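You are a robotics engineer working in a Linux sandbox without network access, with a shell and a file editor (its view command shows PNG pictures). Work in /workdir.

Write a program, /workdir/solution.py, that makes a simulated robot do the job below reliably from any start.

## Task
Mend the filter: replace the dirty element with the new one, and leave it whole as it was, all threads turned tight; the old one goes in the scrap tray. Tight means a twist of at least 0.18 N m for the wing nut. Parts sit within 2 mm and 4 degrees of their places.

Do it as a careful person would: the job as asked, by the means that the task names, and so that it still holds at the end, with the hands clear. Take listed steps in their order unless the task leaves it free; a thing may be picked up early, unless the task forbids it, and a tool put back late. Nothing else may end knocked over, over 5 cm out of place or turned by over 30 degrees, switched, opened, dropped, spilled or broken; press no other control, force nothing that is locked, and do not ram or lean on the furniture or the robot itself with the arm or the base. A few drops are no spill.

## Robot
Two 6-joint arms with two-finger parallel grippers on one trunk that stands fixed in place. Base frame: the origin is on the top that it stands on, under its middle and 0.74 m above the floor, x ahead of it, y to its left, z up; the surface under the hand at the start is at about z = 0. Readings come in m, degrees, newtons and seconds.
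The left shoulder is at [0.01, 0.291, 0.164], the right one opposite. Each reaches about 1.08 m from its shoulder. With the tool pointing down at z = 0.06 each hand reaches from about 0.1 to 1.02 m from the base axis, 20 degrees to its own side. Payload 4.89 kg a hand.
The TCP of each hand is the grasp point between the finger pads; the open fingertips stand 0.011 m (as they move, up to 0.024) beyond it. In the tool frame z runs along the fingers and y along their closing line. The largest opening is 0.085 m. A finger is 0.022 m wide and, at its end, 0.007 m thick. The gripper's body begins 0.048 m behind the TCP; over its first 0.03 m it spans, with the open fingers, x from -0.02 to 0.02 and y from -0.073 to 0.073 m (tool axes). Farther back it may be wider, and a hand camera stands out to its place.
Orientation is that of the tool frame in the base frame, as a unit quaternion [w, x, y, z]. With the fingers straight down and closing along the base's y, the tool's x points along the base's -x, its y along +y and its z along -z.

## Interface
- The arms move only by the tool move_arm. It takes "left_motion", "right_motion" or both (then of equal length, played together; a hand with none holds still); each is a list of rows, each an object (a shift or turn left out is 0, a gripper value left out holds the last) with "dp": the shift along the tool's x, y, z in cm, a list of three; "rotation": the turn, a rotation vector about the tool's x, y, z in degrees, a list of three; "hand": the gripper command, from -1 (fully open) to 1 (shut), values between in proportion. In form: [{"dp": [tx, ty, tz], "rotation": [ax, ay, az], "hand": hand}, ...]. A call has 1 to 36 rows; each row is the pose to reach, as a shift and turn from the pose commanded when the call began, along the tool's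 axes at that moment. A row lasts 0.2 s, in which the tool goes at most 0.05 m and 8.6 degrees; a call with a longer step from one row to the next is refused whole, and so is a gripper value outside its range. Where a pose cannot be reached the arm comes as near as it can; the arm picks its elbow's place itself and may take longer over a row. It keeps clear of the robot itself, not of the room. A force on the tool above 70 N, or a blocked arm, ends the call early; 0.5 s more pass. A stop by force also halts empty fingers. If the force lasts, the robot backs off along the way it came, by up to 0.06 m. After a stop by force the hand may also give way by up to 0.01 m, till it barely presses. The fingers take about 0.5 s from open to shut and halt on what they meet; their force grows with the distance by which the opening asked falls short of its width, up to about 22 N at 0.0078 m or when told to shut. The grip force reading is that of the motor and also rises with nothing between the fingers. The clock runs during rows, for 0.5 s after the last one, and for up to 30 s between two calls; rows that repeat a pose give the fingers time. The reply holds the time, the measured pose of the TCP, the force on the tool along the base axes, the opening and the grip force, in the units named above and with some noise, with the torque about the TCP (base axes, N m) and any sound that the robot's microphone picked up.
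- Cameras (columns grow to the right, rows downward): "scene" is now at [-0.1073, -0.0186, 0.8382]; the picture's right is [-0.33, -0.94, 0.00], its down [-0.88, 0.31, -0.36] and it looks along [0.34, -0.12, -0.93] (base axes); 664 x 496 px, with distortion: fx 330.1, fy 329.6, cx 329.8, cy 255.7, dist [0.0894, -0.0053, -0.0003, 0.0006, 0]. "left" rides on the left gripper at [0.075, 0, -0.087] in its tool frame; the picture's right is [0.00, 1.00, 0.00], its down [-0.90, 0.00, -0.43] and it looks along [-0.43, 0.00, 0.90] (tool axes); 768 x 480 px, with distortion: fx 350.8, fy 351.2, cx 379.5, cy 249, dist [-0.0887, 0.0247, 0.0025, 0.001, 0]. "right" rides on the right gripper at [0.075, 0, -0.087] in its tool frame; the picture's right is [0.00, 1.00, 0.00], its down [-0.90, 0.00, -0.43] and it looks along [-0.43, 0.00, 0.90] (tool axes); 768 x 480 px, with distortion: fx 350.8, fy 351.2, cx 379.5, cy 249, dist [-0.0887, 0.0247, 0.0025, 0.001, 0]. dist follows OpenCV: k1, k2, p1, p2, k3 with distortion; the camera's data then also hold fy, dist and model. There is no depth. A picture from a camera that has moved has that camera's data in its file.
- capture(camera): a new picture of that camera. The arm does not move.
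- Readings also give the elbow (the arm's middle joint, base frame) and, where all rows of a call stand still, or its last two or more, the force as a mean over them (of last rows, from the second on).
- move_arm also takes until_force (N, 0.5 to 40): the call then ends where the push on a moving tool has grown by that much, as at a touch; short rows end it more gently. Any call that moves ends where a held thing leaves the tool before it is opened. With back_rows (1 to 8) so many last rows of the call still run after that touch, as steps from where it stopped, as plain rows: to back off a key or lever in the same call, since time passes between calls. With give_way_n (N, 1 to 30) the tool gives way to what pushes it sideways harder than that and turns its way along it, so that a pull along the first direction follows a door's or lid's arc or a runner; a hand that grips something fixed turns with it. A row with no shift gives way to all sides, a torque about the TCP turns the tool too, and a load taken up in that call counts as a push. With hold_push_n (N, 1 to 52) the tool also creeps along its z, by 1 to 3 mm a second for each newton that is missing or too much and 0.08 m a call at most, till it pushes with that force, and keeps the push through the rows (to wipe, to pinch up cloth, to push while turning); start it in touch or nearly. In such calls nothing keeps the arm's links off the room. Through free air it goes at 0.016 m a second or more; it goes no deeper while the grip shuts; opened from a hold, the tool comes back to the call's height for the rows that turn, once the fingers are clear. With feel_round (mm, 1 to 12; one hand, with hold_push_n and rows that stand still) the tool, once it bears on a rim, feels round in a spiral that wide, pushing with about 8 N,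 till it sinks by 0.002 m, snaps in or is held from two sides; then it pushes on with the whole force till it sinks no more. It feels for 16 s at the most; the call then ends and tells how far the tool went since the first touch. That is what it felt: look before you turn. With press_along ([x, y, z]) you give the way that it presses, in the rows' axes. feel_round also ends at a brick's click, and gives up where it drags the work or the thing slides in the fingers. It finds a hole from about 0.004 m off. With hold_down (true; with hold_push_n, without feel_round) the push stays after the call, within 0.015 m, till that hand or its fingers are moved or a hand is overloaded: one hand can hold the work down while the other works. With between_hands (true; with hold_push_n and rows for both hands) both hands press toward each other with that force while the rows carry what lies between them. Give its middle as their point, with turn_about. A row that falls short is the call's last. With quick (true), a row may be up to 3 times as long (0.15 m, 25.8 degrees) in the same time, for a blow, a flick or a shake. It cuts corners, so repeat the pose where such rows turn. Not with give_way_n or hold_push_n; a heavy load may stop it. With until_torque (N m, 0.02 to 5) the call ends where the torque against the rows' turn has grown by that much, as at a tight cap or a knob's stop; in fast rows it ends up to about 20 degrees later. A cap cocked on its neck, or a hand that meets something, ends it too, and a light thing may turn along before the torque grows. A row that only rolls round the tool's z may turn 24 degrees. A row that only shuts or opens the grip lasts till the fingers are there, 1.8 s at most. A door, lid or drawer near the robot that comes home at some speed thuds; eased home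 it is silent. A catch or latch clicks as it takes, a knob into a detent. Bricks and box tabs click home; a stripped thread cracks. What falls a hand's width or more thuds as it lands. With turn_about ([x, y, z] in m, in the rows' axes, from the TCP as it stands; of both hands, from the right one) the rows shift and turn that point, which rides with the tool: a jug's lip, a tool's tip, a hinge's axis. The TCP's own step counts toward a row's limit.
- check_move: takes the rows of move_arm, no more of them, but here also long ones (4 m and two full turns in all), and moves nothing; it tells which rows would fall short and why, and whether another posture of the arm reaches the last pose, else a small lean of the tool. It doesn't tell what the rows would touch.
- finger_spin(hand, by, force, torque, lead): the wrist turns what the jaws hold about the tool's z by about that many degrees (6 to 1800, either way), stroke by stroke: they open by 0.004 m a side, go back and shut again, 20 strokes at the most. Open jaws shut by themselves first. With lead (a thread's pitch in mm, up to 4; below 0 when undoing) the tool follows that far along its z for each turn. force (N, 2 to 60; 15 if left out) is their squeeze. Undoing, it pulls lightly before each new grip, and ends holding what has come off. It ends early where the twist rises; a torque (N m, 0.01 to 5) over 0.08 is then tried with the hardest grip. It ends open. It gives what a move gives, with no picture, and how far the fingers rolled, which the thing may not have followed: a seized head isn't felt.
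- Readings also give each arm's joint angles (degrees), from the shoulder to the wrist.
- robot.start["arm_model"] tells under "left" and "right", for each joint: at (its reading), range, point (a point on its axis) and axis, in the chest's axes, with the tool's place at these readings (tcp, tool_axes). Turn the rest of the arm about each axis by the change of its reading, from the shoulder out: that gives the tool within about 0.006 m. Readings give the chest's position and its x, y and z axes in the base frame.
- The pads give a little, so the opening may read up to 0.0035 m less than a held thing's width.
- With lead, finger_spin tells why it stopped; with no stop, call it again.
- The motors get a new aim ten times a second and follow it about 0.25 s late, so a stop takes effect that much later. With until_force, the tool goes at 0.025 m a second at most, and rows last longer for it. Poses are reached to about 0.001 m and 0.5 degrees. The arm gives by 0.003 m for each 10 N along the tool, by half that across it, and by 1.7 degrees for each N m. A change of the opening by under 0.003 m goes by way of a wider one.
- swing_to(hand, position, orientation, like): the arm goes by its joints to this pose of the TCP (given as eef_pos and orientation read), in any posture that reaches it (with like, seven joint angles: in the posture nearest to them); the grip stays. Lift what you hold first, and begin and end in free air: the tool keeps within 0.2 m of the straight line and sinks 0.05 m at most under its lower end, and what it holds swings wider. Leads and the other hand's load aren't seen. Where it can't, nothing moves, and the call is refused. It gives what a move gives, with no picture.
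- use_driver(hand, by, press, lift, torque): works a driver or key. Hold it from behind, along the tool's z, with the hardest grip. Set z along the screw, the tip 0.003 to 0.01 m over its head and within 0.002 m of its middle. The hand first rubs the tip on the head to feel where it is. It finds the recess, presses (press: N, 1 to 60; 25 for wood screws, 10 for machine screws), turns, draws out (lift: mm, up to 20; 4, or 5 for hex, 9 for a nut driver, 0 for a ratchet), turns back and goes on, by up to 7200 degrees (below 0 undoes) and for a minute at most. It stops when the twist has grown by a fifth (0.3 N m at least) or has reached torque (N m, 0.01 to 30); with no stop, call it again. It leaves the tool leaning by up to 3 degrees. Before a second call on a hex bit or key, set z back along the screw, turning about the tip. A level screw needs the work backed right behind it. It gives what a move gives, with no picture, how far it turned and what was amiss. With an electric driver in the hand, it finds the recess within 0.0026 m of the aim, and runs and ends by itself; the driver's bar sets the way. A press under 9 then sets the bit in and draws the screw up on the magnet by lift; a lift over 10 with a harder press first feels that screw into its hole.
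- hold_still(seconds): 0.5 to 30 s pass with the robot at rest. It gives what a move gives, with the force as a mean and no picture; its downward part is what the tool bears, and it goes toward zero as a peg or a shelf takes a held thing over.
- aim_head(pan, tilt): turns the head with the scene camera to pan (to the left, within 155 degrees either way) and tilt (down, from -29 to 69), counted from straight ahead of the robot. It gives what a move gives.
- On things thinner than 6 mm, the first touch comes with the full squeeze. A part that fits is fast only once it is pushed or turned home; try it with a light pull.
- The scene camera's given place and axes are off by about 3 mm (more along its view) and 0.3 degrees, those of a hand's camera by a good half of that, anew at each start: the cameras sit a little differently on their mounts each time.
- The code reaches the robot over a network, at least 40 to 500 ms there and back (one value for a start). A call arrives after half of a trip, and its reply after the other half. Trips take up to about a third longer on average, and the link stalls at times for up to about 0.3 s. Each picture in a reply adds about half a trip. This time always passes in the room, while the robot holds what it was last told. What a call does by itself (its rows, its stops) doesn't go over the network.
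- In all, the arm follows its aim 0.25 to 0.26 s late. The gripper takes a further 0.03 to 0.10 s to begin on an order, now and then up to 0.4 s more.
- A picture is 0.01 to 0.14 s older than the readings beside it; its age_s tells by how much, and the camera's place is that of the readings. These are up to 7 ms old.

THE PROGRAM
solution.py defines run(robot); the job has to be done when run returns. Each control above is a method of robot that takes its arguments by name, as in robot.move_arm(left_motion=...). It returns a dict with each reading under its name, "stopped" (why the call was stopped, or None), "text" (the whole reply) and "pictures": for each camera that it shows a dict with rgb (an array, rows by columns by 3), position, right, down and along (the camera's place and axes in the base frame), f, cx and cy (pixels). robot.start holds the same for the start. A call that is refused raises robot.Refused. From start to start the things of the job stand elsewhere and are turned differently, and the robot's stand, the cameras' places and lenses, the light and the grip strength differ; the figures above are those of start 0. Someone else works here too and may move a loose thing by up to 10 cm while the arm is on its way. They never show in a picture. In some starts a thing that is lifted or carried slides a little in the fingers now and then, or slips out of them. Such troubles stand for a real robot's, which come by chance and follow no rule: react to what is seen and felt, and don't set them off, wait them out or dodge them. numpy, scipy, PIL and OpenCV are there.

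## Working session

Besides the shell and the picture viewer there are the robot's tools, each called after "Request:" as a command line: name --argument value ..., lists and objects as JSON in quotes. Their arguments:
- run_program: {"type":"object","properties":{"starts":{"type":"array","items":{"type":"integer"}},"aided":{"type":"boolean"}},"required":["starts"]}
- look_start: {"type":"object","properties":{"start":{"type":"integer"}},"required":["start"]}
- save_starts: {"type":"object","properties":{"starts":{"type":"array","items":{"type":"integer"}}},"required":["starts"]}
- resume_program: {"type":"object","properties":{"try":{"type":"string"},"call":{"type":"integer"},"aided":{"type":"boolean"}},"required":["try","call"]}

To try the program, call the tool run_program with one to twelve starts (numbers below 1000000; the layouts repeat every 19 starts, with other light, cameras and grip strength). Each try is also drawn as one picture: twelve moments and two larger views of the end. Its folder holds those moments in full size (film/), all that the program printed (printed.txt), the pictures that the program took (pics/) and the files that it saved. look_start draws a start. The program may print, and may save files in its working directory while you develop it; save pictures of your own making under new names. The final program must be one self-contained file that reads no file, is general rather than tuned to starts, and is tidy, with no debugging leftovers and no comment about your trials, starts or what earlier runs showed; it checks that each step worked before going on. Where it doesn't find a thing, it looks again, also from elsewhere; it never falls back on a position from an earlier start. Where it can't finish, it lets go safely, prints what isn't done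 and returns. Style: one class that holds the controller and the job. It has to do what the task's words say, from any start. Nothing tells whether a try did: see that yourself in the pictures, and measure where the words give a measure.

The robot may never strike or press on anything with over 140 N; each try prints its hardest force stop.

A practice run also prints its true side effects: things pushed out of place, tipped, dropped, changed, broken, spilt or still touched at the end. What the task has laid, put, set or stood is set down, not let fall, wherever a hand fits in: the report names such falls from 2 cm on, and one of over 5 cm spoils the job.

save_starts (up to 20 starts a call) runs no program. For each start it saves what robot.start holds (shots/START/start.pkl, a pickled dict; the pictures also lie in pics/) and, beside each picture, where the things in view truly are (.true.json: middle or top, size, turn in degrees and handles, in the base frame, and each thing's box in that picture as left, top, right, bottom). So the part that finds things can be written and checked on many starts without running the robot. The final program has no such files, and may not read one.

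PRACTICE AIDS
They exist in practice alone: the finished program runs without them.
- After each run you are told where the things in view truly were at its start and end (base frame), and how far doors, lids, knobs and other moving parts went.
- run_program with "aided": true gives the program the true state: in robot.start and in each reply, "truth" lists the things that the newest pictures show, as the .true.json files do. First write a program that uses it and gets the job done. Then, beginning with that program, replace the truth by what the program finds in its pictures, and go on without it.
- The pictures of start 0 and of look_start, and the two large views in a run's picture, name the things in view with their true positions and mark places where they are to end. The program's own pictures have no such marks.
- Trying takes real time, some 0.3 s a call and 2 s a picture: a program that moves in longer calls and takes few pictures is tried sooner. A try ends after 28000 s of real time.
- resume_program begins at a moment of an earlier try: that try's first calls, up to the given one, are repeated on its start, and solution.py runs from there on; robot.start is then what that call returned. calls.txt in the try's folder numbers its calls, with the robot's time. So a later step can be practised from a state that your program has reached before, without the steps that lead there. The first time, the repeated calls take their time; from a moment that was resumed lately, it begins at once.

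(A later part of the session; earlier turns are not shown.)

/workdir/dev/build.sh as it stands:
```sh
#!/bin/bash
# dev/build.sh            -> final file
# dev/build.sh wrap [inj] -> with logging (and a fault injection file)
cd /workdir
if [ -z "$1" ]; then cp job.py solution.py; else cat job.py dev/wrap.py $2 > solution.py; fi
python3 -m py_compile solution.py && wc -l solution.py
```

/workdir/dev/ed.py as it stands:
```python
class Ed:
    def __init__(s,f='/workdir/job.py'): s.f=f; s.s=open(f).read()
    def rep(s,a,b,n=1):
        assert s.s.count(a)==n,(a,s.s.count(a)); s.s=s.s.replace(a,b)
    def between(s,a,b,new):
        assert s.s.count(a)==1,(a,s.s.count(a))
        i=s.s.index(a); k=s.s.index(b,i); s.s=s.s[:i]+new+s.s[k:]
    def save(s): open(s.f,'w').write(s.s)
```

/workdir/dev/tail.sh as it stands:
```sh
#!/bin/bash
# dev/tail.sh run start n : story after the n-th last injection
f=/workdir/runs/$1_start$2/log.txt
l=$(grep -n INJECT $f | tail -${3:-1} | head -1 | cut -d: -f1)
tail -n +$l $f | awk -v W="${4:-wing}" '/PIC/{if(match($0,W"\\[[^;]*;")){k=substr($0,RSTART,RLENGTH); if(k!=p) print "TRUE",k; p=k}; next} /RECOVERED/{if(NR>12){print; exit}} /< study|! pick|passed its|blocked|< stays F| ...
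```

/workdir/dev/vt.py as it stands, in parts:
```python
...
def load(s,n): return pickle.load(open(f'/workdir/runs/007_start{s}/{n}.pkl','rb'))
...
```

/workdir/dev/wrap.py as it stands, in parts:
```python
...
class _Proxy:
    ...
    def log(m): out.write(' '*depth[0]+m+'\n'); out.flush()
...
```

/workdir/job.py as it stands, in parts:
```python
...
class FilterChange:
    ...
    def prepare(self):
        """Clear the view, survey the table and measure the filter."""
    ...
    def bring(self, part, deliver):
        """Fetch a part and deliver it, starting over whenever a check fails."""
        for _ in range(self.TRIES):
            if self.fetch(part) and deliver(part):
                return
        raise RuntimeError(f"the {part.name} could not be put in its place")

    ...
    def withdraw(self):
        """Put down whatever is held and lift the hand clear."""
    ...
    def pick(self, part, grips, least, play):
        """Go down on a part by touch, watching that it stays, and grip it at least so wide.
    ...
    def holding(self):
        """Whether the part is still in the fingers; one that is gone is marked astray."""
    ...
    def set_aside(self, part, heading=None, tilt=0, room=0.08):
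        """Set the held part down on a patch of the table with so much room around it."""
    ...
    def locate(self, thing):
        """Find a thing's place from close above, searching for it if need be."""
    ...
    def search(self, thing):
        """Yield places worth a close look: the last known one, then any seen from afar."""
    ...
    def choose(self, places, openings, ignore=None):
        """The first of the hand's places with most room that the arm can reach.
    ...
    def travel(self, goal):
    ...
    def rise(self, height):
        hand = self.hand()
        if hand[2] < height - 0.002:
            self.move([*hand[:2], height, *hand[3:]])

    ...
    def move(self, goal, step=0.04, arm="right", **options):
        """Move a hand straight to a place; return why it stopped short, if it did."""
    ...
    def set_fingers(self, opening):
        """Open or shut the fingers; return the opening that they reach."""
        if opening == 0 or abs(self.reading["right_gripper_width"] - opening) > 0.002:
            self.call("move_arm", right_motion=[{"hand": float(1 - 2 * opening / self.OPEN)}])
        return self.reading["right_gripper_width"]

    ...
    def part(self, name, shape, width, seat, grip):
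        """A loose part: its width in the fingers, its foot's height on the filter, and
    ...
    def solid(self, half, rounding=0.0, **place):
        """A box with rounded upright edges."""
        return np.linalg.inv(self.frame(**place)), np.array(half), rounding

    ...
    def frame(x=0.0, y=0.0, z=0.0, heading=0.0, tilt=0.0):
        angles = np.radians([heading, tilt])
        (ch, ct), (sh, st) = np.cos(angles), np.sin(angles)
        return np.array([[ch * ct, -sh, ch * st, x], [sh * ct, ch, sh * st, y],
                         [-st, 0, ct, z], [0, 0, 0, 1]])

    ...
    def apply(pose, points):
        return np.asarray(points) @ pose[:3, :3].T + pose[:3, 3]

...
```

```bash
cd /workdir && cp job.py tmp/job_031.py && cat > tmp/p.py <<'EOF'
import sys; sys.path.insert(0,'dev')
from ed import Ed
e=Ed()
e.rep('''            [self.solid((0.039, 0.064, 0.011)), self.solid((0.039, 0.04, 0.03)),
             self.solid((0.015, 0.026, 0.022), x=0.045),
             self.solid((0.008, 0.008, 0.05), 0.008, z=0.05)])
''','''            [self.solid((0.039, 0.064, 0.005)), self.solid((0.039, 0.04, 0.03)),
             self.solid((0.015, 0.026, 0.022), x=0.045),
             self.solid((0.008, 0.008, 0.05), 0.008, z=0.05)]
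            + [self.solid((0.008, 0.008, 0.011), 0.008, x=x, y=y)
               for x in (-0.024, 0.024) for y in (-0.049, 0.049)])
''')
e.rep('''        point = self.apply(self.frame(*part.place), (0, 0, 0.6 * part.grip))
''','''        upper_end = -1 if part is self.bowl and tilt > 135 else 1
        point = self.apply(self.frame(*part.place), (0, 0, 0.6 * upper_end * part.grip))
''')
e.rep('''        if not part.place[self.TILT]:
            with suppress(LookupError):
                play = 0.04 if part is self.old else 0.03
                return self.pick(part, grips, part.width - 0.004, play)
''','''        if not part.place[self.TILT]:
            play, lifts = (0.04, (0, 0.012)) if part is self.old else (0.03, (0,))
            for lift in lifts:
                with suppress(LookupError):
                    return self.pick(part, grips + lift * self.UP, part.width - 0.004, play)
''')
e.save()
EOF
python3 tmp/p.py && cat > dev/inj_flip.py <<'EOF'


def inject(job,px,log):
    rng=np.random.default_rng(int(abs(px.start['right_eef_pos'][0])*1e4)+SEED); job.n=0
    def drop(part,mode):
        job.rise(job.CRUISE); spots=[]
        for _ in range(60):
            if mode=='gap':
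                s=rng.uniform(0.3,0.6); xy=job.base.place[:2]*(1-s)+s*job.tray.place[:2]+rng.normal(0,0.012,2); t=rng.uniform(0,15)
            else:
                a=rng.uniform(0,2*np.pi); xy=job.base.place[:2]+rng.uniform(0.03,0.08)*np.array([np.cos(a),np.sin(a)]); t=rng.uniform(0,20)
            h=rng.uniform(-80,180); off=(job.frame(0,0,0,h,t)@job.hold)[:2,3]
            spots.append(np.array([*(xy-off),rng.uniform(0.15,0.17),h,t]))
        g=job.choose(spots[:40],0.085); job.travel(g)
        if job.holding():
            log('INJECT drop %s'%part.name)
            job.set_fingers(0.085); job.move(g+(0.19-g[2])*job.UP); job.set_fingers(0); job.move([*g[:2],0.19,g[3],0]); job.holding()
        return True
    def flip(part):
        # lay the bowl over in two steps so that it ends upside down
        job.set_aside(part,15,60,room=0.15) if False else None
    def loop(part,mode,count):
        fetch=job.fetch; n=[0]
        def fetch2(p): n[0]+=1; return fetch(p)
        job.fetch=fetch2
        job.bring(part,lambda p:drop(p,mode))
        for k in range(count):
            n[0]=0; job.missed=[]
            job.bring(part,(lambda p:drop(p,mode)) if k<count-1 else job.set_aside); print(part.name[:3],n[0],end=' '); log('RECOVERED after %d'%n[0])
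        job.fetch=fetch
    def run():
        try:
            job.prepare(); job.bring(job.nut,job.set_aside); job.bring(job.bowl,job.set_aside); job.locate(job.tray)
            loop(job.old,'gap',3); loop(job.nut,'gap',3)
        except job.faults as e: print('FAIL',e)
        job.withdraw()
    job.run=run
SEED=1
EOF
dev/build.sh wrap dev/inj_flip.py; grep -l "t180;" runs/02[4-9]*/log.txt | while read f; do grep -q "filter\[[^;]*t180" $f && echo $f; done
```

```text
1205 solution.py
runs/026_start12/log.txt
runs/026_start14/log.txt
runs/026_start3/log.txt
runs/027_start10/log.txt
runs/027_start12/log.txt
runs/027_start3/log.txt
runs/027_start9/log.txt
```

Request:
run_program --starts '[9,10,11,3,15,6]' --aided true

```text
start 9: the program ran to its end; ended at 348 s after 257 calls; force stops 1, the hardest at 70 N; side effects: of old was dropped, not set down; picture: runs/032_start9/film.png
truly, at the start (base frame, m): new element middle [0.339, 0.033, 0.023], turned 4.0 degrees; filter bowl middle [0.235, 0.0, 0.06], turned -90.0 degrees; wing nut middle [0.235, 0.0, 0.101], turned -90.0 degrees; scrap tray top [0.276, -0.129, 0.004], turned -78.0 degrees; leaflet middle [0.546, 0.029, 0.133], turned -76.0 degrees
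truly, at the end (base frame, m): new element middle [0.339, 0.033, 0.023], turned 4.0 degrees; filter bowl middle [0.141, -0.15, 0.03], turned -90.0 degrees; wing nut middle [0.23, 0.15, 0.011], turned -45.0 degrees; dirty element middle [0.066, -0.035, 0.023], turned 163.0 degrees; scrap tray top [0.277, -0.131, 0.004], turned -78.0 degrees
old 1 old 1 FAIL the old element was not found within reach
{'LOST:old element': 3, 'is_seated:old element': 4, 'pick:old element': 1, 'locate:old element': 1} pics 34

start 10: the program ran to its end; ended at 508 s after 340 calls; force stops 0; side effects: none; picture: runs/032_start10/film.png
truly, at the start (base frame, m): new element middle [0.113, 0.194, 0.023], turned -175.0 degrees; filter bowl middle [0.235, 0.1, 0.06], turned -90.0 degrees; wing nut middle [0.235, 0.1, 0.101], turned -90.0 degrees; scrap tray top [0.203, -0.04, 0.004], turned -100.0 degrees; leaflet middle [0.411, 0.227, 0.133], turned -83.0 degrees; scrap tray middle [0.203, -0.04, 0.013], turned -100.0 degrees
truly, at the end (base frame, m): new element middle [0.112, 0.194, 0.023], turned -175.0 degrees; filter bowl middle [0.349, -0.088, 0.03], turned -90.0 degrees; wing nut middle [0.25, 0.034, 0.009], turned -61.0 degrees; dirty element middle [0.23, -0.214, 0.023], turned -90.0 degrees; scrap tray top [0.203, -0.045, 0.004], turned -99.0 degrees; scrap tray middle [0.203, -0.045, 0.013], turned -99.0 degrees; leaflet middle [0.411, 0.227, 0.133], turned -83.0 degrees
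old 1 old 1 old 5 FAIL there is no room to grip the wing nut
{'LOST:old element': 4, 'is_seated:old element': 7, 'pick:old element': 3, 'stays:old element': 1, 'LOST:wing nut': 1, 'study:wing nut': 1} pics 47

start 11: the program ran to its end; ended at 284 s after 182 calls; force stops 0; side effects: of old was dropped, not set down; picture: runs/032_start11/film.png
truly, at the start (base frame, m): new element middle [0.268, 0.182, 0.023], turned -146.0 degrees; filter bowl middle [0.235, 0.05, 0.06], turned -90.0 degrees; wing nut middle [0.235, 0.05, 0.101], turned -90.0 degrees; scrap tray top [0.218, -0.092, 0.004], turned -70.0 degrees; leaflet middle [0.533, 0.157, 0.133], turned -91.0 degrees; scrap tray middle [0.218, -0.092, 0.013], turned -70.0 degrees
truly, at the end (base frame, m): new element middle [0.268, 0.182, 0.023], turned -146.0 degrees; filter bowl middle [0.349, -0.03, 0.03], turned -90.0 degrees; wing nut middle [0.14, 0.18, 0.011], turned -45.0 degrees; dirty element middle [0.076, 0.025, 0.023], turned -7.0 degrees; scrap tray top [0.218, -0.093, 0.004], turned -70.0 degrees
FAIL the old element was not found within reach
{'LOST:old element': 1, 'is_seated:old element': 1, 'locate:old element': 1} pics 20

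start 3: the program ran to its end; ended at 439 s after 276 calls; force stops 0; side effects: of old was dropped, not set down; picture: runs/032_start3/film.png
truly, at the start (base frame, m): new element middle [0.217, 0.259, 0.023], turned 114.0 degrees; filter bowl middle [0.235, 0.1, 0.06], turned -90.0 degrees; wing nut middle [0.235, 0.1, 0.101], turned -90.0 degrees; scrap tray top [0.224, -0.038, 0.004], turned -74.0 degrees; leaflet middle [0.525, 0.072, 0.133], turned -86.0 degrees; scrap tray middle [0.224, -0.038, 0.013], turned -74.0 degrees
truly, at the end (base frame, m): new element middle [0.217, 0.259, 0.023], turned 114.0 degrees; filter bowl middle [0.14, 0.212, 0.03], turned -87.0 degrees; wing nut middle [0.319, 0.24, 0.011], turned 135.0 degrees; dirty element middle [0.094, -0.019, 0.023], turned -153.0 degrees; scrap tray top [0.228, -0.058, 0.004], turned -73.0 degrees
old 1 old 2 FAIL the old element was not found within reach
{'LOST:old element': 3, 'is_seated:old element': 4, 'stays:old element': 1, 'pick:old element': 1, 'locate:old element': 1} pics 29

start 15: the program ran to its end; ended at 546 s after 394 calls; force stops 0; side effects: none; picture: runs/032_start15/film.png
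truly, at the start (base frame, m): new element middle [0.343, 0.133, 0.023], turned -96.0 degrees; filter bowl middle [0.235, 0.1, 0.06], turned -90.0 degrees; wing nut middle [0.235, 0.1, 0.101], turned -90.0 degrees; scrap tray top [0.28, -0.033, 0.004], turned -68.0 degrees; leaflet middle [0.565, 0.046, 0.133], turned -85.0 degrees; scrap tray middle [0.28, -0.033, 0.013], turned -68.0 degrees
truly, at the end (base frame, m): new element middle [0.343, 0.133, 0.023], turned -96.0 degrees; filter bowl middle [0.321, 0.239, 0.03], turned -89.0 degrees; wing nut middle [0.214, 0.04, 0.014], turned -161.0 degrees; dirty element middle [0.207, -0.112, 0.023], turned -1.0 degrees; scrap tray top [0.28, -0.034, 0.004], turned -68.0 degrees; scrap tray middle [0.28, -0.034, 0.013], turned -68.0 degrees; leaflet middle [0.565, 0.046, 0.133], turned -85.0 degrees
old 1 old 1 old 2 FAIL the wing nut was not found within reach
{'LOST:old element': 3, 'is_seated:old element': 4, 'stays:old element': 1, 'pick:old element': 1, 'LOST:wing nut': 1, 'study:wing nut': 2, 'locate:wing nut': 1, 'pick:wing nut': 1} pics 44

start 6: the program ran to its end; ended at 346 s after 192 calls; force stops 0; side effects: of old on the floor; of old was dropped, not set down; picture: runs/032_start6/film.png
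truly, at the start (base frame, m): new element middle [0.202, 0.126, 0.023], turned 100.0 degrees; filter bowl middle [0.185, 0.0, 0.06], turned -90.0 degrees; wing nut middle [0.185, 0.0, 0.101], turned -90.0 degrees; scrap tray top [0.237, -0.127, 0.004], turned -64.0 degrees; leaflet middle [0.481, 0.027, 0.133], turned -76.0 degrees
truly, at the end (base frame, m): new element middle [0.202, 0.126, 0.023], turned 100.0 degrees; filter bowl middle [0.23, 0.27, 0.03], turned -90.0 degrees; wing nut middle [0.141, 0.21, 0.011], turned -45.0 degrees; scrap tray top [0.237, -0.128, 0.004], turned -64.0 degrees
FAIL the old element was not found within reach
{'LOST:old element': 1, 'is_seated:old element': 1, 'locate:old element': 1} pics 18
```

```bash
cd /workdir && l=$(grep -n "passed its" runs/032_start9/log.txt | head -1 | cut -d: -f1); sed -n "$((l-16)),$((l+8))p" runs/032_start9/log.txt | sed 's/new\[[^;]*;//; s/filter\[[^;]*;//; s/wing\[[^;]*;//' | cut -c1-150; echo == 10; dev/tail.sh 032 10 1 wing; echo == 15; dev/tail.sh 032 15 1 wing; python3 - <<'EOF'
import pickle,glob,cv2,numpy as np,re
ims=[]
for d in ('032_start10','032_start15'):
    L=open('runs/%s/log.txt'%d).read(); i=L.rindex('INJECT'); ks=re.findall(r'PIC (\d+)',L[i:])[1:3]
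    for k in ks:
        v=pickle.load(open('runs/%s/v%03d.pkl'%(d,int(k)),'rb'))
        im=cv2.imdecode(v['rgb'],1); ims.append(im[60:340,180:580])
cv2.imwrite('tmp/a.png',np.vstack([np.hstack(ims[:2]),np.hstack(ims[2:])]))
EOF
```

```text
   ! pick LookupError('the hand has no room to reach in')
  > pick old element <arr> 0.041 0.04
   . #210 move t293.6 [0.2298 -0.0419 0.1455 30 -0] w0.0848 f0 F[-0.4, 0.1, -0.2] Tz-0.01   
   . #211 move t294.8 [0.2306 -0.0436 0.0777 30 0] w0.0848 f0 F[0.7, 0.2, -0.7] Tz0.01   
   > stays old element
    PIC 21 right    dirty[0.226, -0.053, 0.038] y117 t56; scrap[0.277, -0.131, 0.013] y-78 t0;
    fit old element q0.58 [0.2256 -0.0423 0.0225 0 0]
   < stays True
   . #213 move t296.1 [0.2305 -0.0422 0.0766 30 0] w0.0848 f0 F[0.4, 0.1, -0.5] Tz0.00   
   . #214 move t297.1 [0.2305 -0.0433 0.0770 30 -1] w0.0848 f0 F[0.0, 0.2, 0.5] Tz0.00   
   . #215 move t299.3 [0.2309 -0.0421 0.0527 30 0] w0.0848 f0 F[-0.5, 0.0, -0.3] Tz0.01 {'until_force': 5}  
   > stays old element
    PIC 22 right    dirty[0.226, -0.053, 0.038] y117 t56; scrap[0.277, -0.131, 0.013] y-78 t0;
    fit old element q0.54 [0.2266 -0.0429 0.0225 0 0]
   < stays True
   . #217 move t300.6 [0.2307 -0.0433 0.0516 30 0] w0.0848 f0 F[-0.1, 0.0, -0.2] Tz0.01   
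   . #218 move t301.7 [0.2294 -0.0397 0.0599 30 -0] w0.0200 f0 F[0.5, 1.0, 0.6] Tz-0.01  stopped in row 1 (right hand): the force on the tool passed i
   . #219 move t303.1 [0.2294 -0.0397 0.0598 30 -0] w0.0850 f0 F[0.7, -0.2, -0.6] Tz-0.02   
   . #220 move t304.1 [0.2309 -0.0429 0.0770 30 0] w0.0850 f0 F[0.5, 1.1, -0.2] Tz0.03   
  < pick False
 < fetch False cpu2.4
 > fetch old element
  > is_seated old element
   . #222 move t305.6 [0.2311 -0.0426 0.1449 30 0] w0.0850 f0 F[-1.0, 0.2, 0.5] Tz-0.01   
   . #223 move t307.4 [0.2349 -0.0001 0.1455 0 -0] w0.0850 f0 F[0.2, -0.5, -0.7] Tz0.03   
== 10
 LOST wing nut
TRUE wing[0.25, 0.034, 0.009] y-61 t90;
 < study (0.822,[0.2498 0.0319 0.0070 35 117]) cpu2.2
 ! pick no room
 ! pick no room
 ! pick no room
 ! pick no room
 ! pick no room
COUNTS {'LOST:old element': 4, 'is_seated:old element': 7, 'pick:old element': 3, 'stays:old element': 1, 'LOS
== 15
 LOST wing nut
TRUE wing[0.214, 0.04, 0.014] y-161 t150;
 < study (0.4439,[0.1891 -0.1111 0.0112 0 0])
 < study (0.3081,[0.2218 -0.1086 0.0112 3 0])
 < locate False cpu50.0 [0.2400 0.0610 0.0112 48 0]
 > feel_for_nut 
 pick: . #389 [0.2341 0.1487 0.0371 90 0] w0.0851 f0 F[0.0, 0.5, - 
 . #391 [0.2351 0.1491 0.0379 90 -0] w0.0001 f24 F[1.2, 0.1, False
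 ! pick no room
 < feel_for_nut False
COUNTS {'LOST:old element': 3, 'is_seated:old element': 4, 'stays:old element': 1, 'pick:old element': 1, 'LOS
```

View /workdir/tmp/a.png

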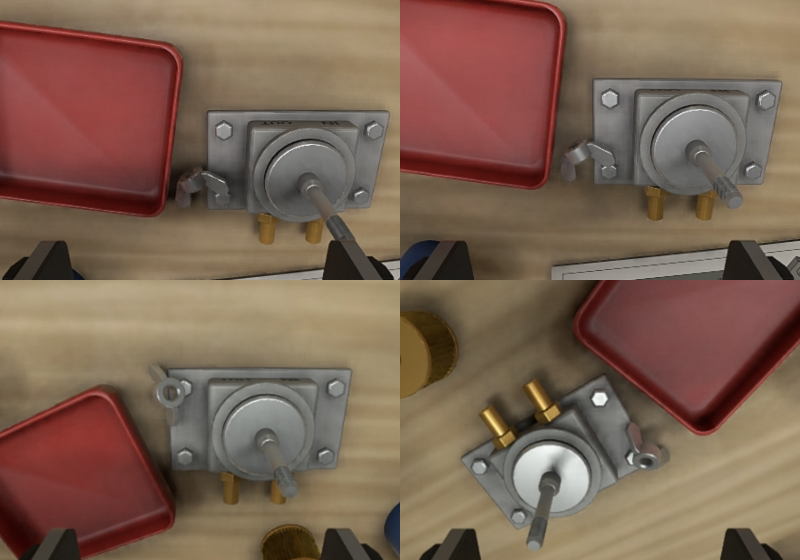

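```bash
cd /workdir && python3 - <<'EOF'
import glob,re,os
key={'wing':'wing','bowl':'filter','new':'new','old':'dirty'}
tot=0
for d in sorted(glob.glob('runs/0[1-3]*_start*')):
    if not os.path.exists(d+'/log.txt'): continue
    L=open(d+'/log.txt').read().split('\n'); tot+=1
    for i,l in enumerate(L):
        m=re.match(r'\s*LOST (\w+)',l)
        if not m: continue
        back=L[max(0,i-9):i]
        if any('INJECT' in b for b in back): continue
        st=[b for b in back if 'left the tool' in b]
        last=(st or [b for b in back if '. #' in b] or [''])[-1]
        p=re.search(r'\[([^\]]*)\]',last); k=key[m.group(1)]; t=None
        for n in L[i:i+40]:
            t=re.search(k+r'\[[^;]*;',n) if 'PIC' in n else None
            if t: break
        ctx=[b.split()[1] for b in L[:i] if re.match(r' > (set_aside|fit_on|screw_on|scrap|fetch)',b)][-1:]
        print(d[5:],m.group(1),ctx[0] if ctx else '',' '.join('%.2f'%float(x) for x in p.group(1).split()[:3]) if p else '',t.group(0)[len(k):] if t else '')
print(tot)
EOF
```

```text
010_start0 bowl set_aside 0.16 0.20 0.08 [0.173, 0.214, 0.03] y-96 t0;
010_start3 wing set_aside 0.23 0.10 0.17 [0.235, 0.1, 0.109] y-50 t0;
010_start3 wing set_aside 0.24 0.10 0.17 [0.235, 0.1, 0.109] y-52 t0;
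010_start9 wing set_aside 0.24 0.14 0.05 [0.24, 0.14, 0.011] y-45 t0;
011_start0 wing set_aside 0.18 0.00 0.16 [0.185, 0.0, 0.109] y-50 t0;
011_start10 bowl set_aside 0.24 0.10 0.17 [0.237, 0.102, 0.076] y-87 t11;
011_start15 wing set_aside 0.23 0.10 0.17 [0.235, 0.1, 0.109] y-51 t0;
011_start3 wing set_aside 0.24 0.10 0.14 [0.235, 0.1, 0.109] y-58 t0;
014_start1 old scrap 0.18 -0.10 0.17 [0.182, -0.111, 0.027] y-149 t90;
014_start2 old scrap 0.21 -0.12 0.17 [0.218, -0.119, 0.027] y139 t90;
014_start4 old scrap 0.26 0.03 0.17 [0.248, 0.037, 0.023] y170 t90;
015_start0 wing fetch 0.25 0.05 0.17 [0.234, 0.046, 0.007] y98 t117;
016_start0 wing fetch 0.18 0.03 0.17 [0.197, 0.189, 0.007] y-28 t117;
016_start0 wing fetch 0.22 0.15 0.06 [0.224, 0.142, 0.011] y-77 t0;
017_start0 wing set_aside 0.23 0.15 0.10 [0.23, 0.151, 0.011] y-45 t0;
018_start0 wing fetch 0.13 -0.04 0.15 [0.043, -0.057, 0.007] y-114 t117;
019_start0 wing fetch 0.17 0.02 0.14 [0.109, -0.002, 0.011] y159 t0;
019_start0 wing fetch 0.17 0.02 0.14 [0.109, -0.002, 0.011] y159 t0;
019_start0 wing fetch 0.17 0.02 0.14 [0.109, -0.002, 0.011] y159 t0;
019_start3 wing fetch 0.33 -0.24 0.05 [0.332, -0.241, 0.011] y-94 t0;
020_start14 wing set_aside 0.18 0.00 0.17 [0.185, 0.0, 0.109] y-50 t0;
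020_start14 wing set_aside 0.19 0.01 0.14 [0.185, 0.0, 0.109] y-56 t0;
020_start14 wing set_aside 0.19 0.01 0.14 [0.185, 0.0, 0.109] y-56 t0;
020_start14 wing set_aside 0.19 0.01 0.14 [0.185, 0.0, 0.109] y-60 t0;
020_start14 wing set_aside 0.19 0.01 0.14 [0.185, 0.0, 0.109] y-49 t0;
020_start14 wing set_aside 0.19 0.01 0.14 [0.185, 0.0, 0.109] y-49 t0;
020_start14 wing set_aside 0.19 0.01 0.14 [0.185, 0.0, 0.109] y-56 t0;
020_start14 wing fetch 0.32 0.33 0.17 [0.306, 0.309, 0.011] y173 t0;
020_start7 wing set_aside 0.29 0.24 0.17 [0.18, 0.307, 0.007] y-14 t117;
026_start14 bowl fetch 0.29 0.29 0.17 [0.336, 0.304, 0.03] y86 t180;
026_start14 bowl fetch 0.32 0.32 0.17 [0.325, 0.354, 0.03] y-90 t180;
026_start14 bowl fetch 0.19 0.27 0.17 [0.226, 0.291, 0.029] y122 t90;
026_start14 bowl set_aside 0.20 0.27 0.12 [0.201, 0.269, 0.03] y-63 t0;
026_start3 bowl set_aside 0.14 0.21 0.16 [0.183, 0.216, 0.029] y-76 t90;
026_start3 bowl fetch 0.31 -0.24 0.17 [0.29, -0.234, 0.03] y118 t180;
026_start3 bowl fetch 0.35 -0.24 0.17 [0.356, -0.25, 0.029] y-90 t90;
027_start10 bowl fetch 0.41 -0.15 0.21 [0.216, -0.226, 0.029] y133 t90;
027_start10 bowl fetch 0.14 -0.18 0.17 [-0.029, -0.162, 0.029] y85 t90;
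027_start10 bowl fetch 0.41 -0.15 0.17 [0.555, -0.146, 0.029] y-89 t90;
027_start12 bowl fetch 0.26 -0.37 0.17 [0.228, -0.323, 0.03] y-80 t180;
027_start3 wing set_aside 0.32 0.23 0.17 [0.243, 0.11, 0.101] y-49 t0;
027_start3 bowl set_aside 0.14 0.21 0.08 [0.14, 0.209, 0.03] y-89 t0;
027_start3 bowl set_aside 0.14 0.21 0.17 [0.141, 0.22, 0.03] y-89 t0;
027_start3 bowl fetch 0.32 -0.24 0.17 [0.255, -0.177, 0.029] y-130 t90;
027_start9 bowl fetch 0.28 0.30 0.09 [0.153, 0.29, 0.03] y102 t180;
028_start101 bowl set_aside 0.19 -0.00 0.17 [0.185, 0.0, 0.06] y-91 t0;
028_start104 wing set_aside 0.24 0.00 0.14 [0.235, 0.0, 0.109] y93 t0;
028_start106 wing screw_on 0.18 0.13 0.17 [0.161, 0.15, 0.011] y-17 t0;
028_start110 wing set_aside 0.23 0.10 0.14 [0.235, 0.1, 0.109] y-49 t0;
028_start110 wing set_aside 0.17 0.24 0.05 [0.169, 0.236, 0.011] y135 t0;
029_start112 bowl fit_on 0.17 -0.09 0.17 [0.173, -0.134, 0.03] y-85 t0;
029_start112 wing screw_on 0.23 0.05 0.17 [0.235, 0.05, 0.109] y-50 t0;
029_start113 bowl set_aside 0.19 0.05 0.17 [0.183, 0.049, 0.076] y-86 t11;
029_start117 bowl fit_on 0.35 -0.00 0.17 [0.344, 0.025, 0.03] y-95 t0;
030_start125 wing set_aside 0.25 0.06 0.14 [0.235, 0.05, 0.109] y-75 t0;
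030_start126 wing set_aside 0.12 -0.01 0.13 [0.135, 0.0, 0.109] y-78 t0;
030_start127 wing set_aside 0.20 0.11 0.14 [0.185, 0.1, 0.109] y-79 t0;
030_start129 wing set_aside 0.17 0.24 0.16 [0.167, 0.239, 0.011] y103 t0;
030_start129 wing set_aside 0.17 0.24 0.05 [0.169, 0.242, 0.011] y89 t0;
031_start135 wing set_aside 0.24 0.05 0.14 [0.235, 0.05, 0.109] y91 t0;
031_start136 bowl set_aside 0.23 0.10 0.17 [0.235, 0.1, 0.06] y-97 t0;
031_start141 bowl set_aside 0.18 -0.00 0.17 [0.184, 0.0, 0.06] y-89 t0;
031_start143 wing set_aside 0.20 0.27 0.10 [0.23, 0.302, 0.007] y-57 t117;
031_start144 bowl set_aside 0.23 0.05 0.17 [0.235, 0.05, 0.06] y-90 t0;
031_start144 new fit_on 0.23 0.05 0.17 [0.255, 0.141, 0.023] y-142 t0;
031_start145 wing set_aside 0.20 0.15 0.17 [0.2, 0.149, 0.011] y134 t0;
032_start10 old set_aside 0.21 0.04 0.11 [0.214, 0.043, 0.033] y-106 t84;
124
```

```bash
cd /workdir && dev/build.sh wrap dev/inj_loop.py
```

```text
1197 solution.py
```

Request:
run_program --starts '[14,3,10,12,9]' --aided true

```text
start 14: the program ran to its end; ended at 1088 s after 691 calls; force stops 0; side effects: none; picture: runs/033_start14/film.png
truly, at the start (base frame, m): new element middle [0.277, 0.167, 0.023], turned -150.0 degrees; filter bowl middle [0.185, 0.0, 0.06], turned -90.0 degrees; wing nut middle [0.185, 0.0, 0.101], turned -90.0 degrees; scrap tray top [0.217, -0.158, 0.004], turned -77.0 degrees; leaflet middle [0.474, -0.085, 0.133], turned -80.0 degrees; scrap tray middle [0.217, -0.158, 0.013], turned -77.0 degrees
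truly, at the end (base frame, m): new element middle [0.277, 0.167, 0.023], turned -150.0 degrees; filter bowl middle [0.199, 0.271, 0.03], turned 21.0 degrees; wing nut middle [0.171, 0.15, 0.011], turned -45.0 degrees; dirty element middle [0.185, 0.0, 0.059], turned -92.0 degrees; scrap tray top [0.218, -0.163, 0.004], turned -75.0 degrees
5 6 2 2 {'LOST:bowl': 8, 'is_seated:bowl': 15, 'study:bowl': 15, 'put_down': 1} pics 96

start 3: the program ran to its end; ended at 335 s after 195 calls; force stops 0; side effects: none; picture: runs/033_start3/film.png
truly, at the start (base frame, m): new element middle [0.217, 0.259, 0.023], turned 114.0 degrees; filter bowl middle [0.235, 0.1, 0.06], turned -90.0 degrees; wing nut middle [0.235, 0.1, 0.101], turned -90.0 degrees; scrap tray top [0.224, -0.038, 0.004], turned -74.0 degrees; leaflet middle [0.525, 0.072, 0.133], turned -86.0 degrees; scrap tray middle [0.224, -0.038, 0.013], turned -74.0 degrees
truly, at the end (base frame, m): new element middle [0.217, 0.259, 0.023], turned 114.0 degrees; filter bowl middle [0.559, 0.551, 0.029], turned 55.0 degrees; wing nut middle [0.319, 0.24, 0.011], turned -46.0 degrees; dirty element middle [0.235, 0.1, 0.059], turned -90.0 degrees; scrap tray top [0.224, -0.038, 0.004], turned -74.0 degrees
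FAIL the bowl was not found within reach
{'LOST:bowl': 1, 'is_seated:bowl': 1, 'locate:bowl': 1} pics 20

start 10: the program ran to its end; ended at 1035 s after 631 calls; force stops 0; side effects: none; picture: runs/033_start10/film.png
truly, at the start (base frame, m): new element middle [0.113, 0.194, 0.023], turned -175.0 degrees; filter bowl middle [0.235, 0.1, 0.06], turned -90.0 degrees; wing nut middle [0.235, 0.1, 0.101], turned -90.0 degrees; scrap tray top [0.203, -0.04, 0.004], turned -100.0 degrees; leaflet middle [0.411, 0.227, 0.133], turned -83.0 degrees; scrap tray middle [0.203, -0.04, 0.013], turned -100.0 degrees
truly, at the end (base frame, m): new element middle [0.113, 0.194, 0.023], turned -175.0 degrees; filter bowl middle [0.65, -0.164, 0.03], turned 111.0 degrees; wing nut middle [0.199, 0.27, 0.011], turned -45.0 degrees; dirty element middle [0.235, 0.1, 0.059], turned -87.0 degrees; scrap tray top [0.19, -0.041, 0.004], turned -95.0 degrees
3 1 1 FAIL the bowl was not found within reach
{'LOST:bowl': 7, 'is_seated:bowl': 17, 'study:bowl': 16, 'stays:bowl': 3, 'pick:bowl': 6, 'locate:bowl': 1} pics 101

start 12: the program ran to its end; ended at 277 s after 182 calls; force stops 0; side effects: none; picture: runs/033_start12/film.png
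truly, at the start (base frame, m): new element middle [0.098, 0.125, 0.023], turned 69.0 degrees; filter bowl middle [0.135, 0.0, 0.06], turned -90.0 degrees; wing nut middle [0.135, 0.0, 0.101], turned -90.0 degrees; scrap tray top [0.099, -0.152, 0.004], turned -113.0 degrees; leaflet middle [0.423, -0.112, 0.133], turned -75.0 degrees
truly, at the end (base frame, m): new element middle [0.097, 0.127, 0.023], turned 71.0 degrees; filter bowl middle [0.618, 0.142, 0.029], turned 173.0 degrees; wing nut middle [0.2, 0.149, 0.011], turned -45.0 degrees; dirty element middle [0.135, 0.0, 0.059], turned -90.0 degrees; scrap tray top [0.099, -0.152, 0.004], turned -113.0 degrees
FAIL the bowl was not found within reach
{'LOST:bowl': 1, 'is_seated:bowl': 1, 'locate:bowl': 1} pics 20

start 9: the program ran to its end; ended at 853 s after 539 calls; force stops 0; side effects: none; picture: runs/033_start9/film.png
truly, at the start (base frame, m): new element middle [0.339, 0.033, 0.023], turned 4.0 degrees; filter bowl middle [0.235, 0.0, 0.06], turned -90.0 degrees; wing nut middle [0.235, 0.0, 0.101], turned -90.0 degrees; scrap tray top [0.276, -0.129, 0.004], turned -78.0 degrees; leaflet middle [0.546, 0.029, 0.133], turned -76.0 degrees
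truly, at the end (base frame, m): new element middle [0.352, 0.066, 0.023], turned 15.0 degrees; filter bowl middle [0.141, -0.181, 0.03], turned 72.0 degrees; wing nut middle [0.23, 0.149, 0.011], turned -45.0 degrees; dirty element middle [0.235, 0.0, 0.059], turned -90.0 degrees; scrap tray top [0.276, -0.129, 0.004], turned -78.0 degrees; scrap tray middle [0.276, -0.129, 0.013], turned -78.0 degrees
2 1 2 7 {'LOST:bowl': 6, 'is_seated:bowl': 12, 'study:bowl': 12, 'stays:bowl': 1, 'pick:bowl': 1} pics 80
```

```bash
cd /workdir && for s in 14 10 9; do echo == $s; awk '/PIC/{if(match($0,"filter\\[[^;]*;")){k=substr($0,RSTART+6,RLENGTH-6); if(k!=p) print "TRUE",k; p=k}; next} /INJECT|LOST|RECOVERED|> set_aside b|< put_down F|< stays F/{print} /left the tool/{print substr($0,1,80),"LEFT"} /\. #/{a=b; b=c; c=$0} /< pick/{print "pick:",substr(($0~/True/)?c:a,1,78), $3}' runs/033_start$s/log.txt | tr -s ' ' | sed 's/\. #[0-9]* move t[0-9.]* //; s/F\[.*\(True\|False\|LEFT\)/\1/' | grep -A7 "t180" | cut -c1-80; done
```

```text
== 14
TRUE [0.28, 0.297, 0.03] y60 t180;
pick: [0.2804 0.2982 0.0483 186 -15] w0.0581 f28 True
 > set_aside bowl 359.8 60
TRUE [0.178, 0.281, 0.029] y-59 t90;
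pick: [0.1708 0.2758 0.0360 30 -30] w0.0577 f28 True
 > set_aside bowl 359.8 60
TRUE [0.29, -0.3, 0.03] y-70 t0;
pick: [0.2917 -0.2982 0.0571 150 0] w0.0576 f28 True
--
TRUE [0.262, 0.3, 0.03] y-42 t180;
pick: [0.2625 0.3019 0.0468 180 -15] w0.0577 f29 True
 > set_aside bowl 359.7 60
 [0.2125 0.2854 0.1692 89 0] w0.0001 f24 LEFT
 LOST bowl
TRUE [0.26, 0.238, 0.03] y-98 t180;
pick: [0.2608 0.2404 0.0466 199 -15] w0.0573 f29 True
 > set_aside bowl 360.2 60
TRUE [0.184, 0.277, 0.029] y120 t90;
pick: [0.1765 0.2728 0.0359 30 -30] w0.0577 f28 True
 > set_aside bowl 359.6 60
 [0.1735 0.2737 0.1687 30 -30] w0.0001 f23 LEFT
 LOST bowl
== 10
== 9
TRUE [0.437, -0.303, 0.03] y-63 t180;
pick: [0.4371 -0.3021 0.0481 24 30] w0.0580 f26 True
 > set_aside bowl 180.1 -30
 [0.4371 -0.3027 0.1681 24 -0] w0.0000 f22 LEFT
 LOST bowl
TRUE [0.469, -0.289, 0.03] y-59 t180;
pick: [0.4699 -0.2869 0.0461 10 45] w0.0576 f26 True
 > set_aside bowl 179.9 -30
TRUE [0.306, 0.301, 0.029] y90 t90;
 < stays False
pick: [0.3187 0.3014 0.1456 179 -30] w0.0741 f0 False
pick: [0.2954 0.3012 0.0371 1 -30] w0.0577 f27 True
 > set_aside bowl 360 59.87
```

```bash
cd /workdir && python3 - <<'EOF'
import glob,re,os
for d in sorted(glob.glob('runs/0[1-3]*_start*')):
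    if not os.path.exists(d+'/log.txt'): continue
    L=open(d+'/log.txt').read().split('\n')
    idx=[i for i,l in enumerate(L) if re.match(r' > scrap old',l)]
    if not idx: continue
    i=idx[-1]; z=None
    for j in range(i,min(i+60,len(L))):
        if '< put_down True' in L[j]:
            z=float(re.search(r'\[([^\]]*)\]',L[j-2]).group(1).split()[2]); w=re.search(r' w(\S+)',L[j-3]).group(1); break
    lost=sum('LOST old' in l for l in L)
    if z and (z>0.047 or lost): print(d[5:],z,w,'lost',lost,'inj',sum('INJECT' in l and 'old' in l for l in L))
EOF
l=$(grep -n "INJECT slip old" runs/030_start127/log.txt | cut -d: -f1); sed -n "$((l-14)),$((l-1))p" runs/030_start127/log.txt | grep '#\|PIC' | sed 's/new\[[^;]*;//; s/filter\[[^;]*;//; s/wing\[[^;]*;//' | cut -c1-110; sed -n '168,171p;184,195p' runs/030_start127/calls.txt | cut -c1-150
```

```text
011_start14 0.0406 0.0447 lost 1 inj 1
014_start1 0.0402 0.0603 lost 1 inj 1
014_start2 0.0438 0.0620 lost 1 inj 1
014_start4 0.0448 0.0613 lost 1 inj 1
028_start103 0.0481 0.0449 lost 0 inj 0
029_start111 0.0512 0.0448 lost 0 inj 0
029_start117 0.0477 0.0445 lost 0 inj 0
030_start124 0.0395 0.0447 lost 1 inj 2
030_start127 0.0554 0.0448 lost 1 inj 1
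030_start129 0.0576 0.0448 lost 0 inj 0
030_start130 0.0404 0.0449 lost 4 inj 4
030_start132 0.0443 0.0446 lost 2 inj 2
030_start133 0.0441 0.0452 lost 1 inj 1
031_start138 0.0409 0.0606 lost 2 inj 2
031_start145 0.0509 0.0448 lost 0 inj 0
   . #164 move t302.9 [0.1857 0.1004 0.0827 0 0] w0.0449 f21 F[0.1, -0.6, -0.2] Tz0.00 {'until_force': 25}  
    . #166 move t305.0 [0.1859 0.1009 0.1691 0 0] w0.0449 f21 F[-0.4, -0.3, -0.9] Tz0.00   
    . #167 move t307.3 [0.1603 -0.1153 0.1672 0 0] w0.0449 f21 F[-0.2, 0.9, -0.6] Tz0.00   
    PIC 9 right    dirty[0.16, -0.115, 0.15] y-90 t0; scrap[0.159, -0.117, 0.013] y-120 t0;
168 307.6 s capture
169 308.4 s check_move
170 311.4 s move_arm
171 313.1 s move_arm
184 329.9 s move_arm
185 332.4 s move_arm
186 332.9 s check_move
187 334.7 s move_arm
188 335.0 s capture
189 335.9 s check_move
190 337.5 s move_arm
191 337.9 s capture
192 340.4 s move_arm
193 341.6 s move_arm
194 342.8 s move_arm
195 344.5 s move_arm
```

```bash
cd /workdir && dev/build.sh && awk 'length>100' solution.py | wc -l && grep -n "truth\|open(\|pickle\|print(" solution.py && python3 - <<'EOF'
import ast,re
s=open('/workdir/solution.py').read(); t=ast.parse(s)
for n in ast.walk(t):
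    if isinstance(n,ast.FunctionDef) and len(re.findall(r'\b'+n.name+r'\b',s))<2: print('unused',n.name)
for c in re.findall(r'^    ([A-Z_]+) =',s,re.M):
    if len(re.findall(r'\b'+c+r'\b',s))<2: print('unused',c)
EOF
grep -n '#' solution.py | grep -v -- '-----' | cut -c1-120
```

```text
1098 solution.py
0
120:            print("The filter is mended.")
122:            print(f"Stopped: {error}. Not done: {', '.join(name for name, _ in steps)}.")
253:            print(f"The hand could not withdraw: {error}.")
unused __init__
31:    OPEN = 0.085            # widest opening of the fingers
32:    LOOK = 0.145            # height of the hand for a close look
33:    CRUISE = 0.168          # height at which a held part clears the stud
34:    HIGH = 0.40             # height at which the hands clear everything
35:    ROOM = 0.016            # clearance beyond which more is no better
36:    TRIES = 12              # grips that one step of the job may take
39:    THREAD_START = 0.098    # height of the nut's foot where its thread takes
41:    WING_GRIP = 0.026       # grasp point over the nut's middle, for turning it
42:    TIGHT = 0.27            # N m, half as much again as the task asks for
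279:            if self.nut_gap() > 0.006:      # on its last turn it can catch; turning in frees it
351:        if 170 < abs(turned) < 190:     # half a turn swings the hand to the stud's far side
655:        if part is self.bowl and abs(tilt - 90) < 20:       # only a side view tells its ends apart
1049:        part.rests = [(radius, 90)]         # height and tilt in which it may lie after a fall
```

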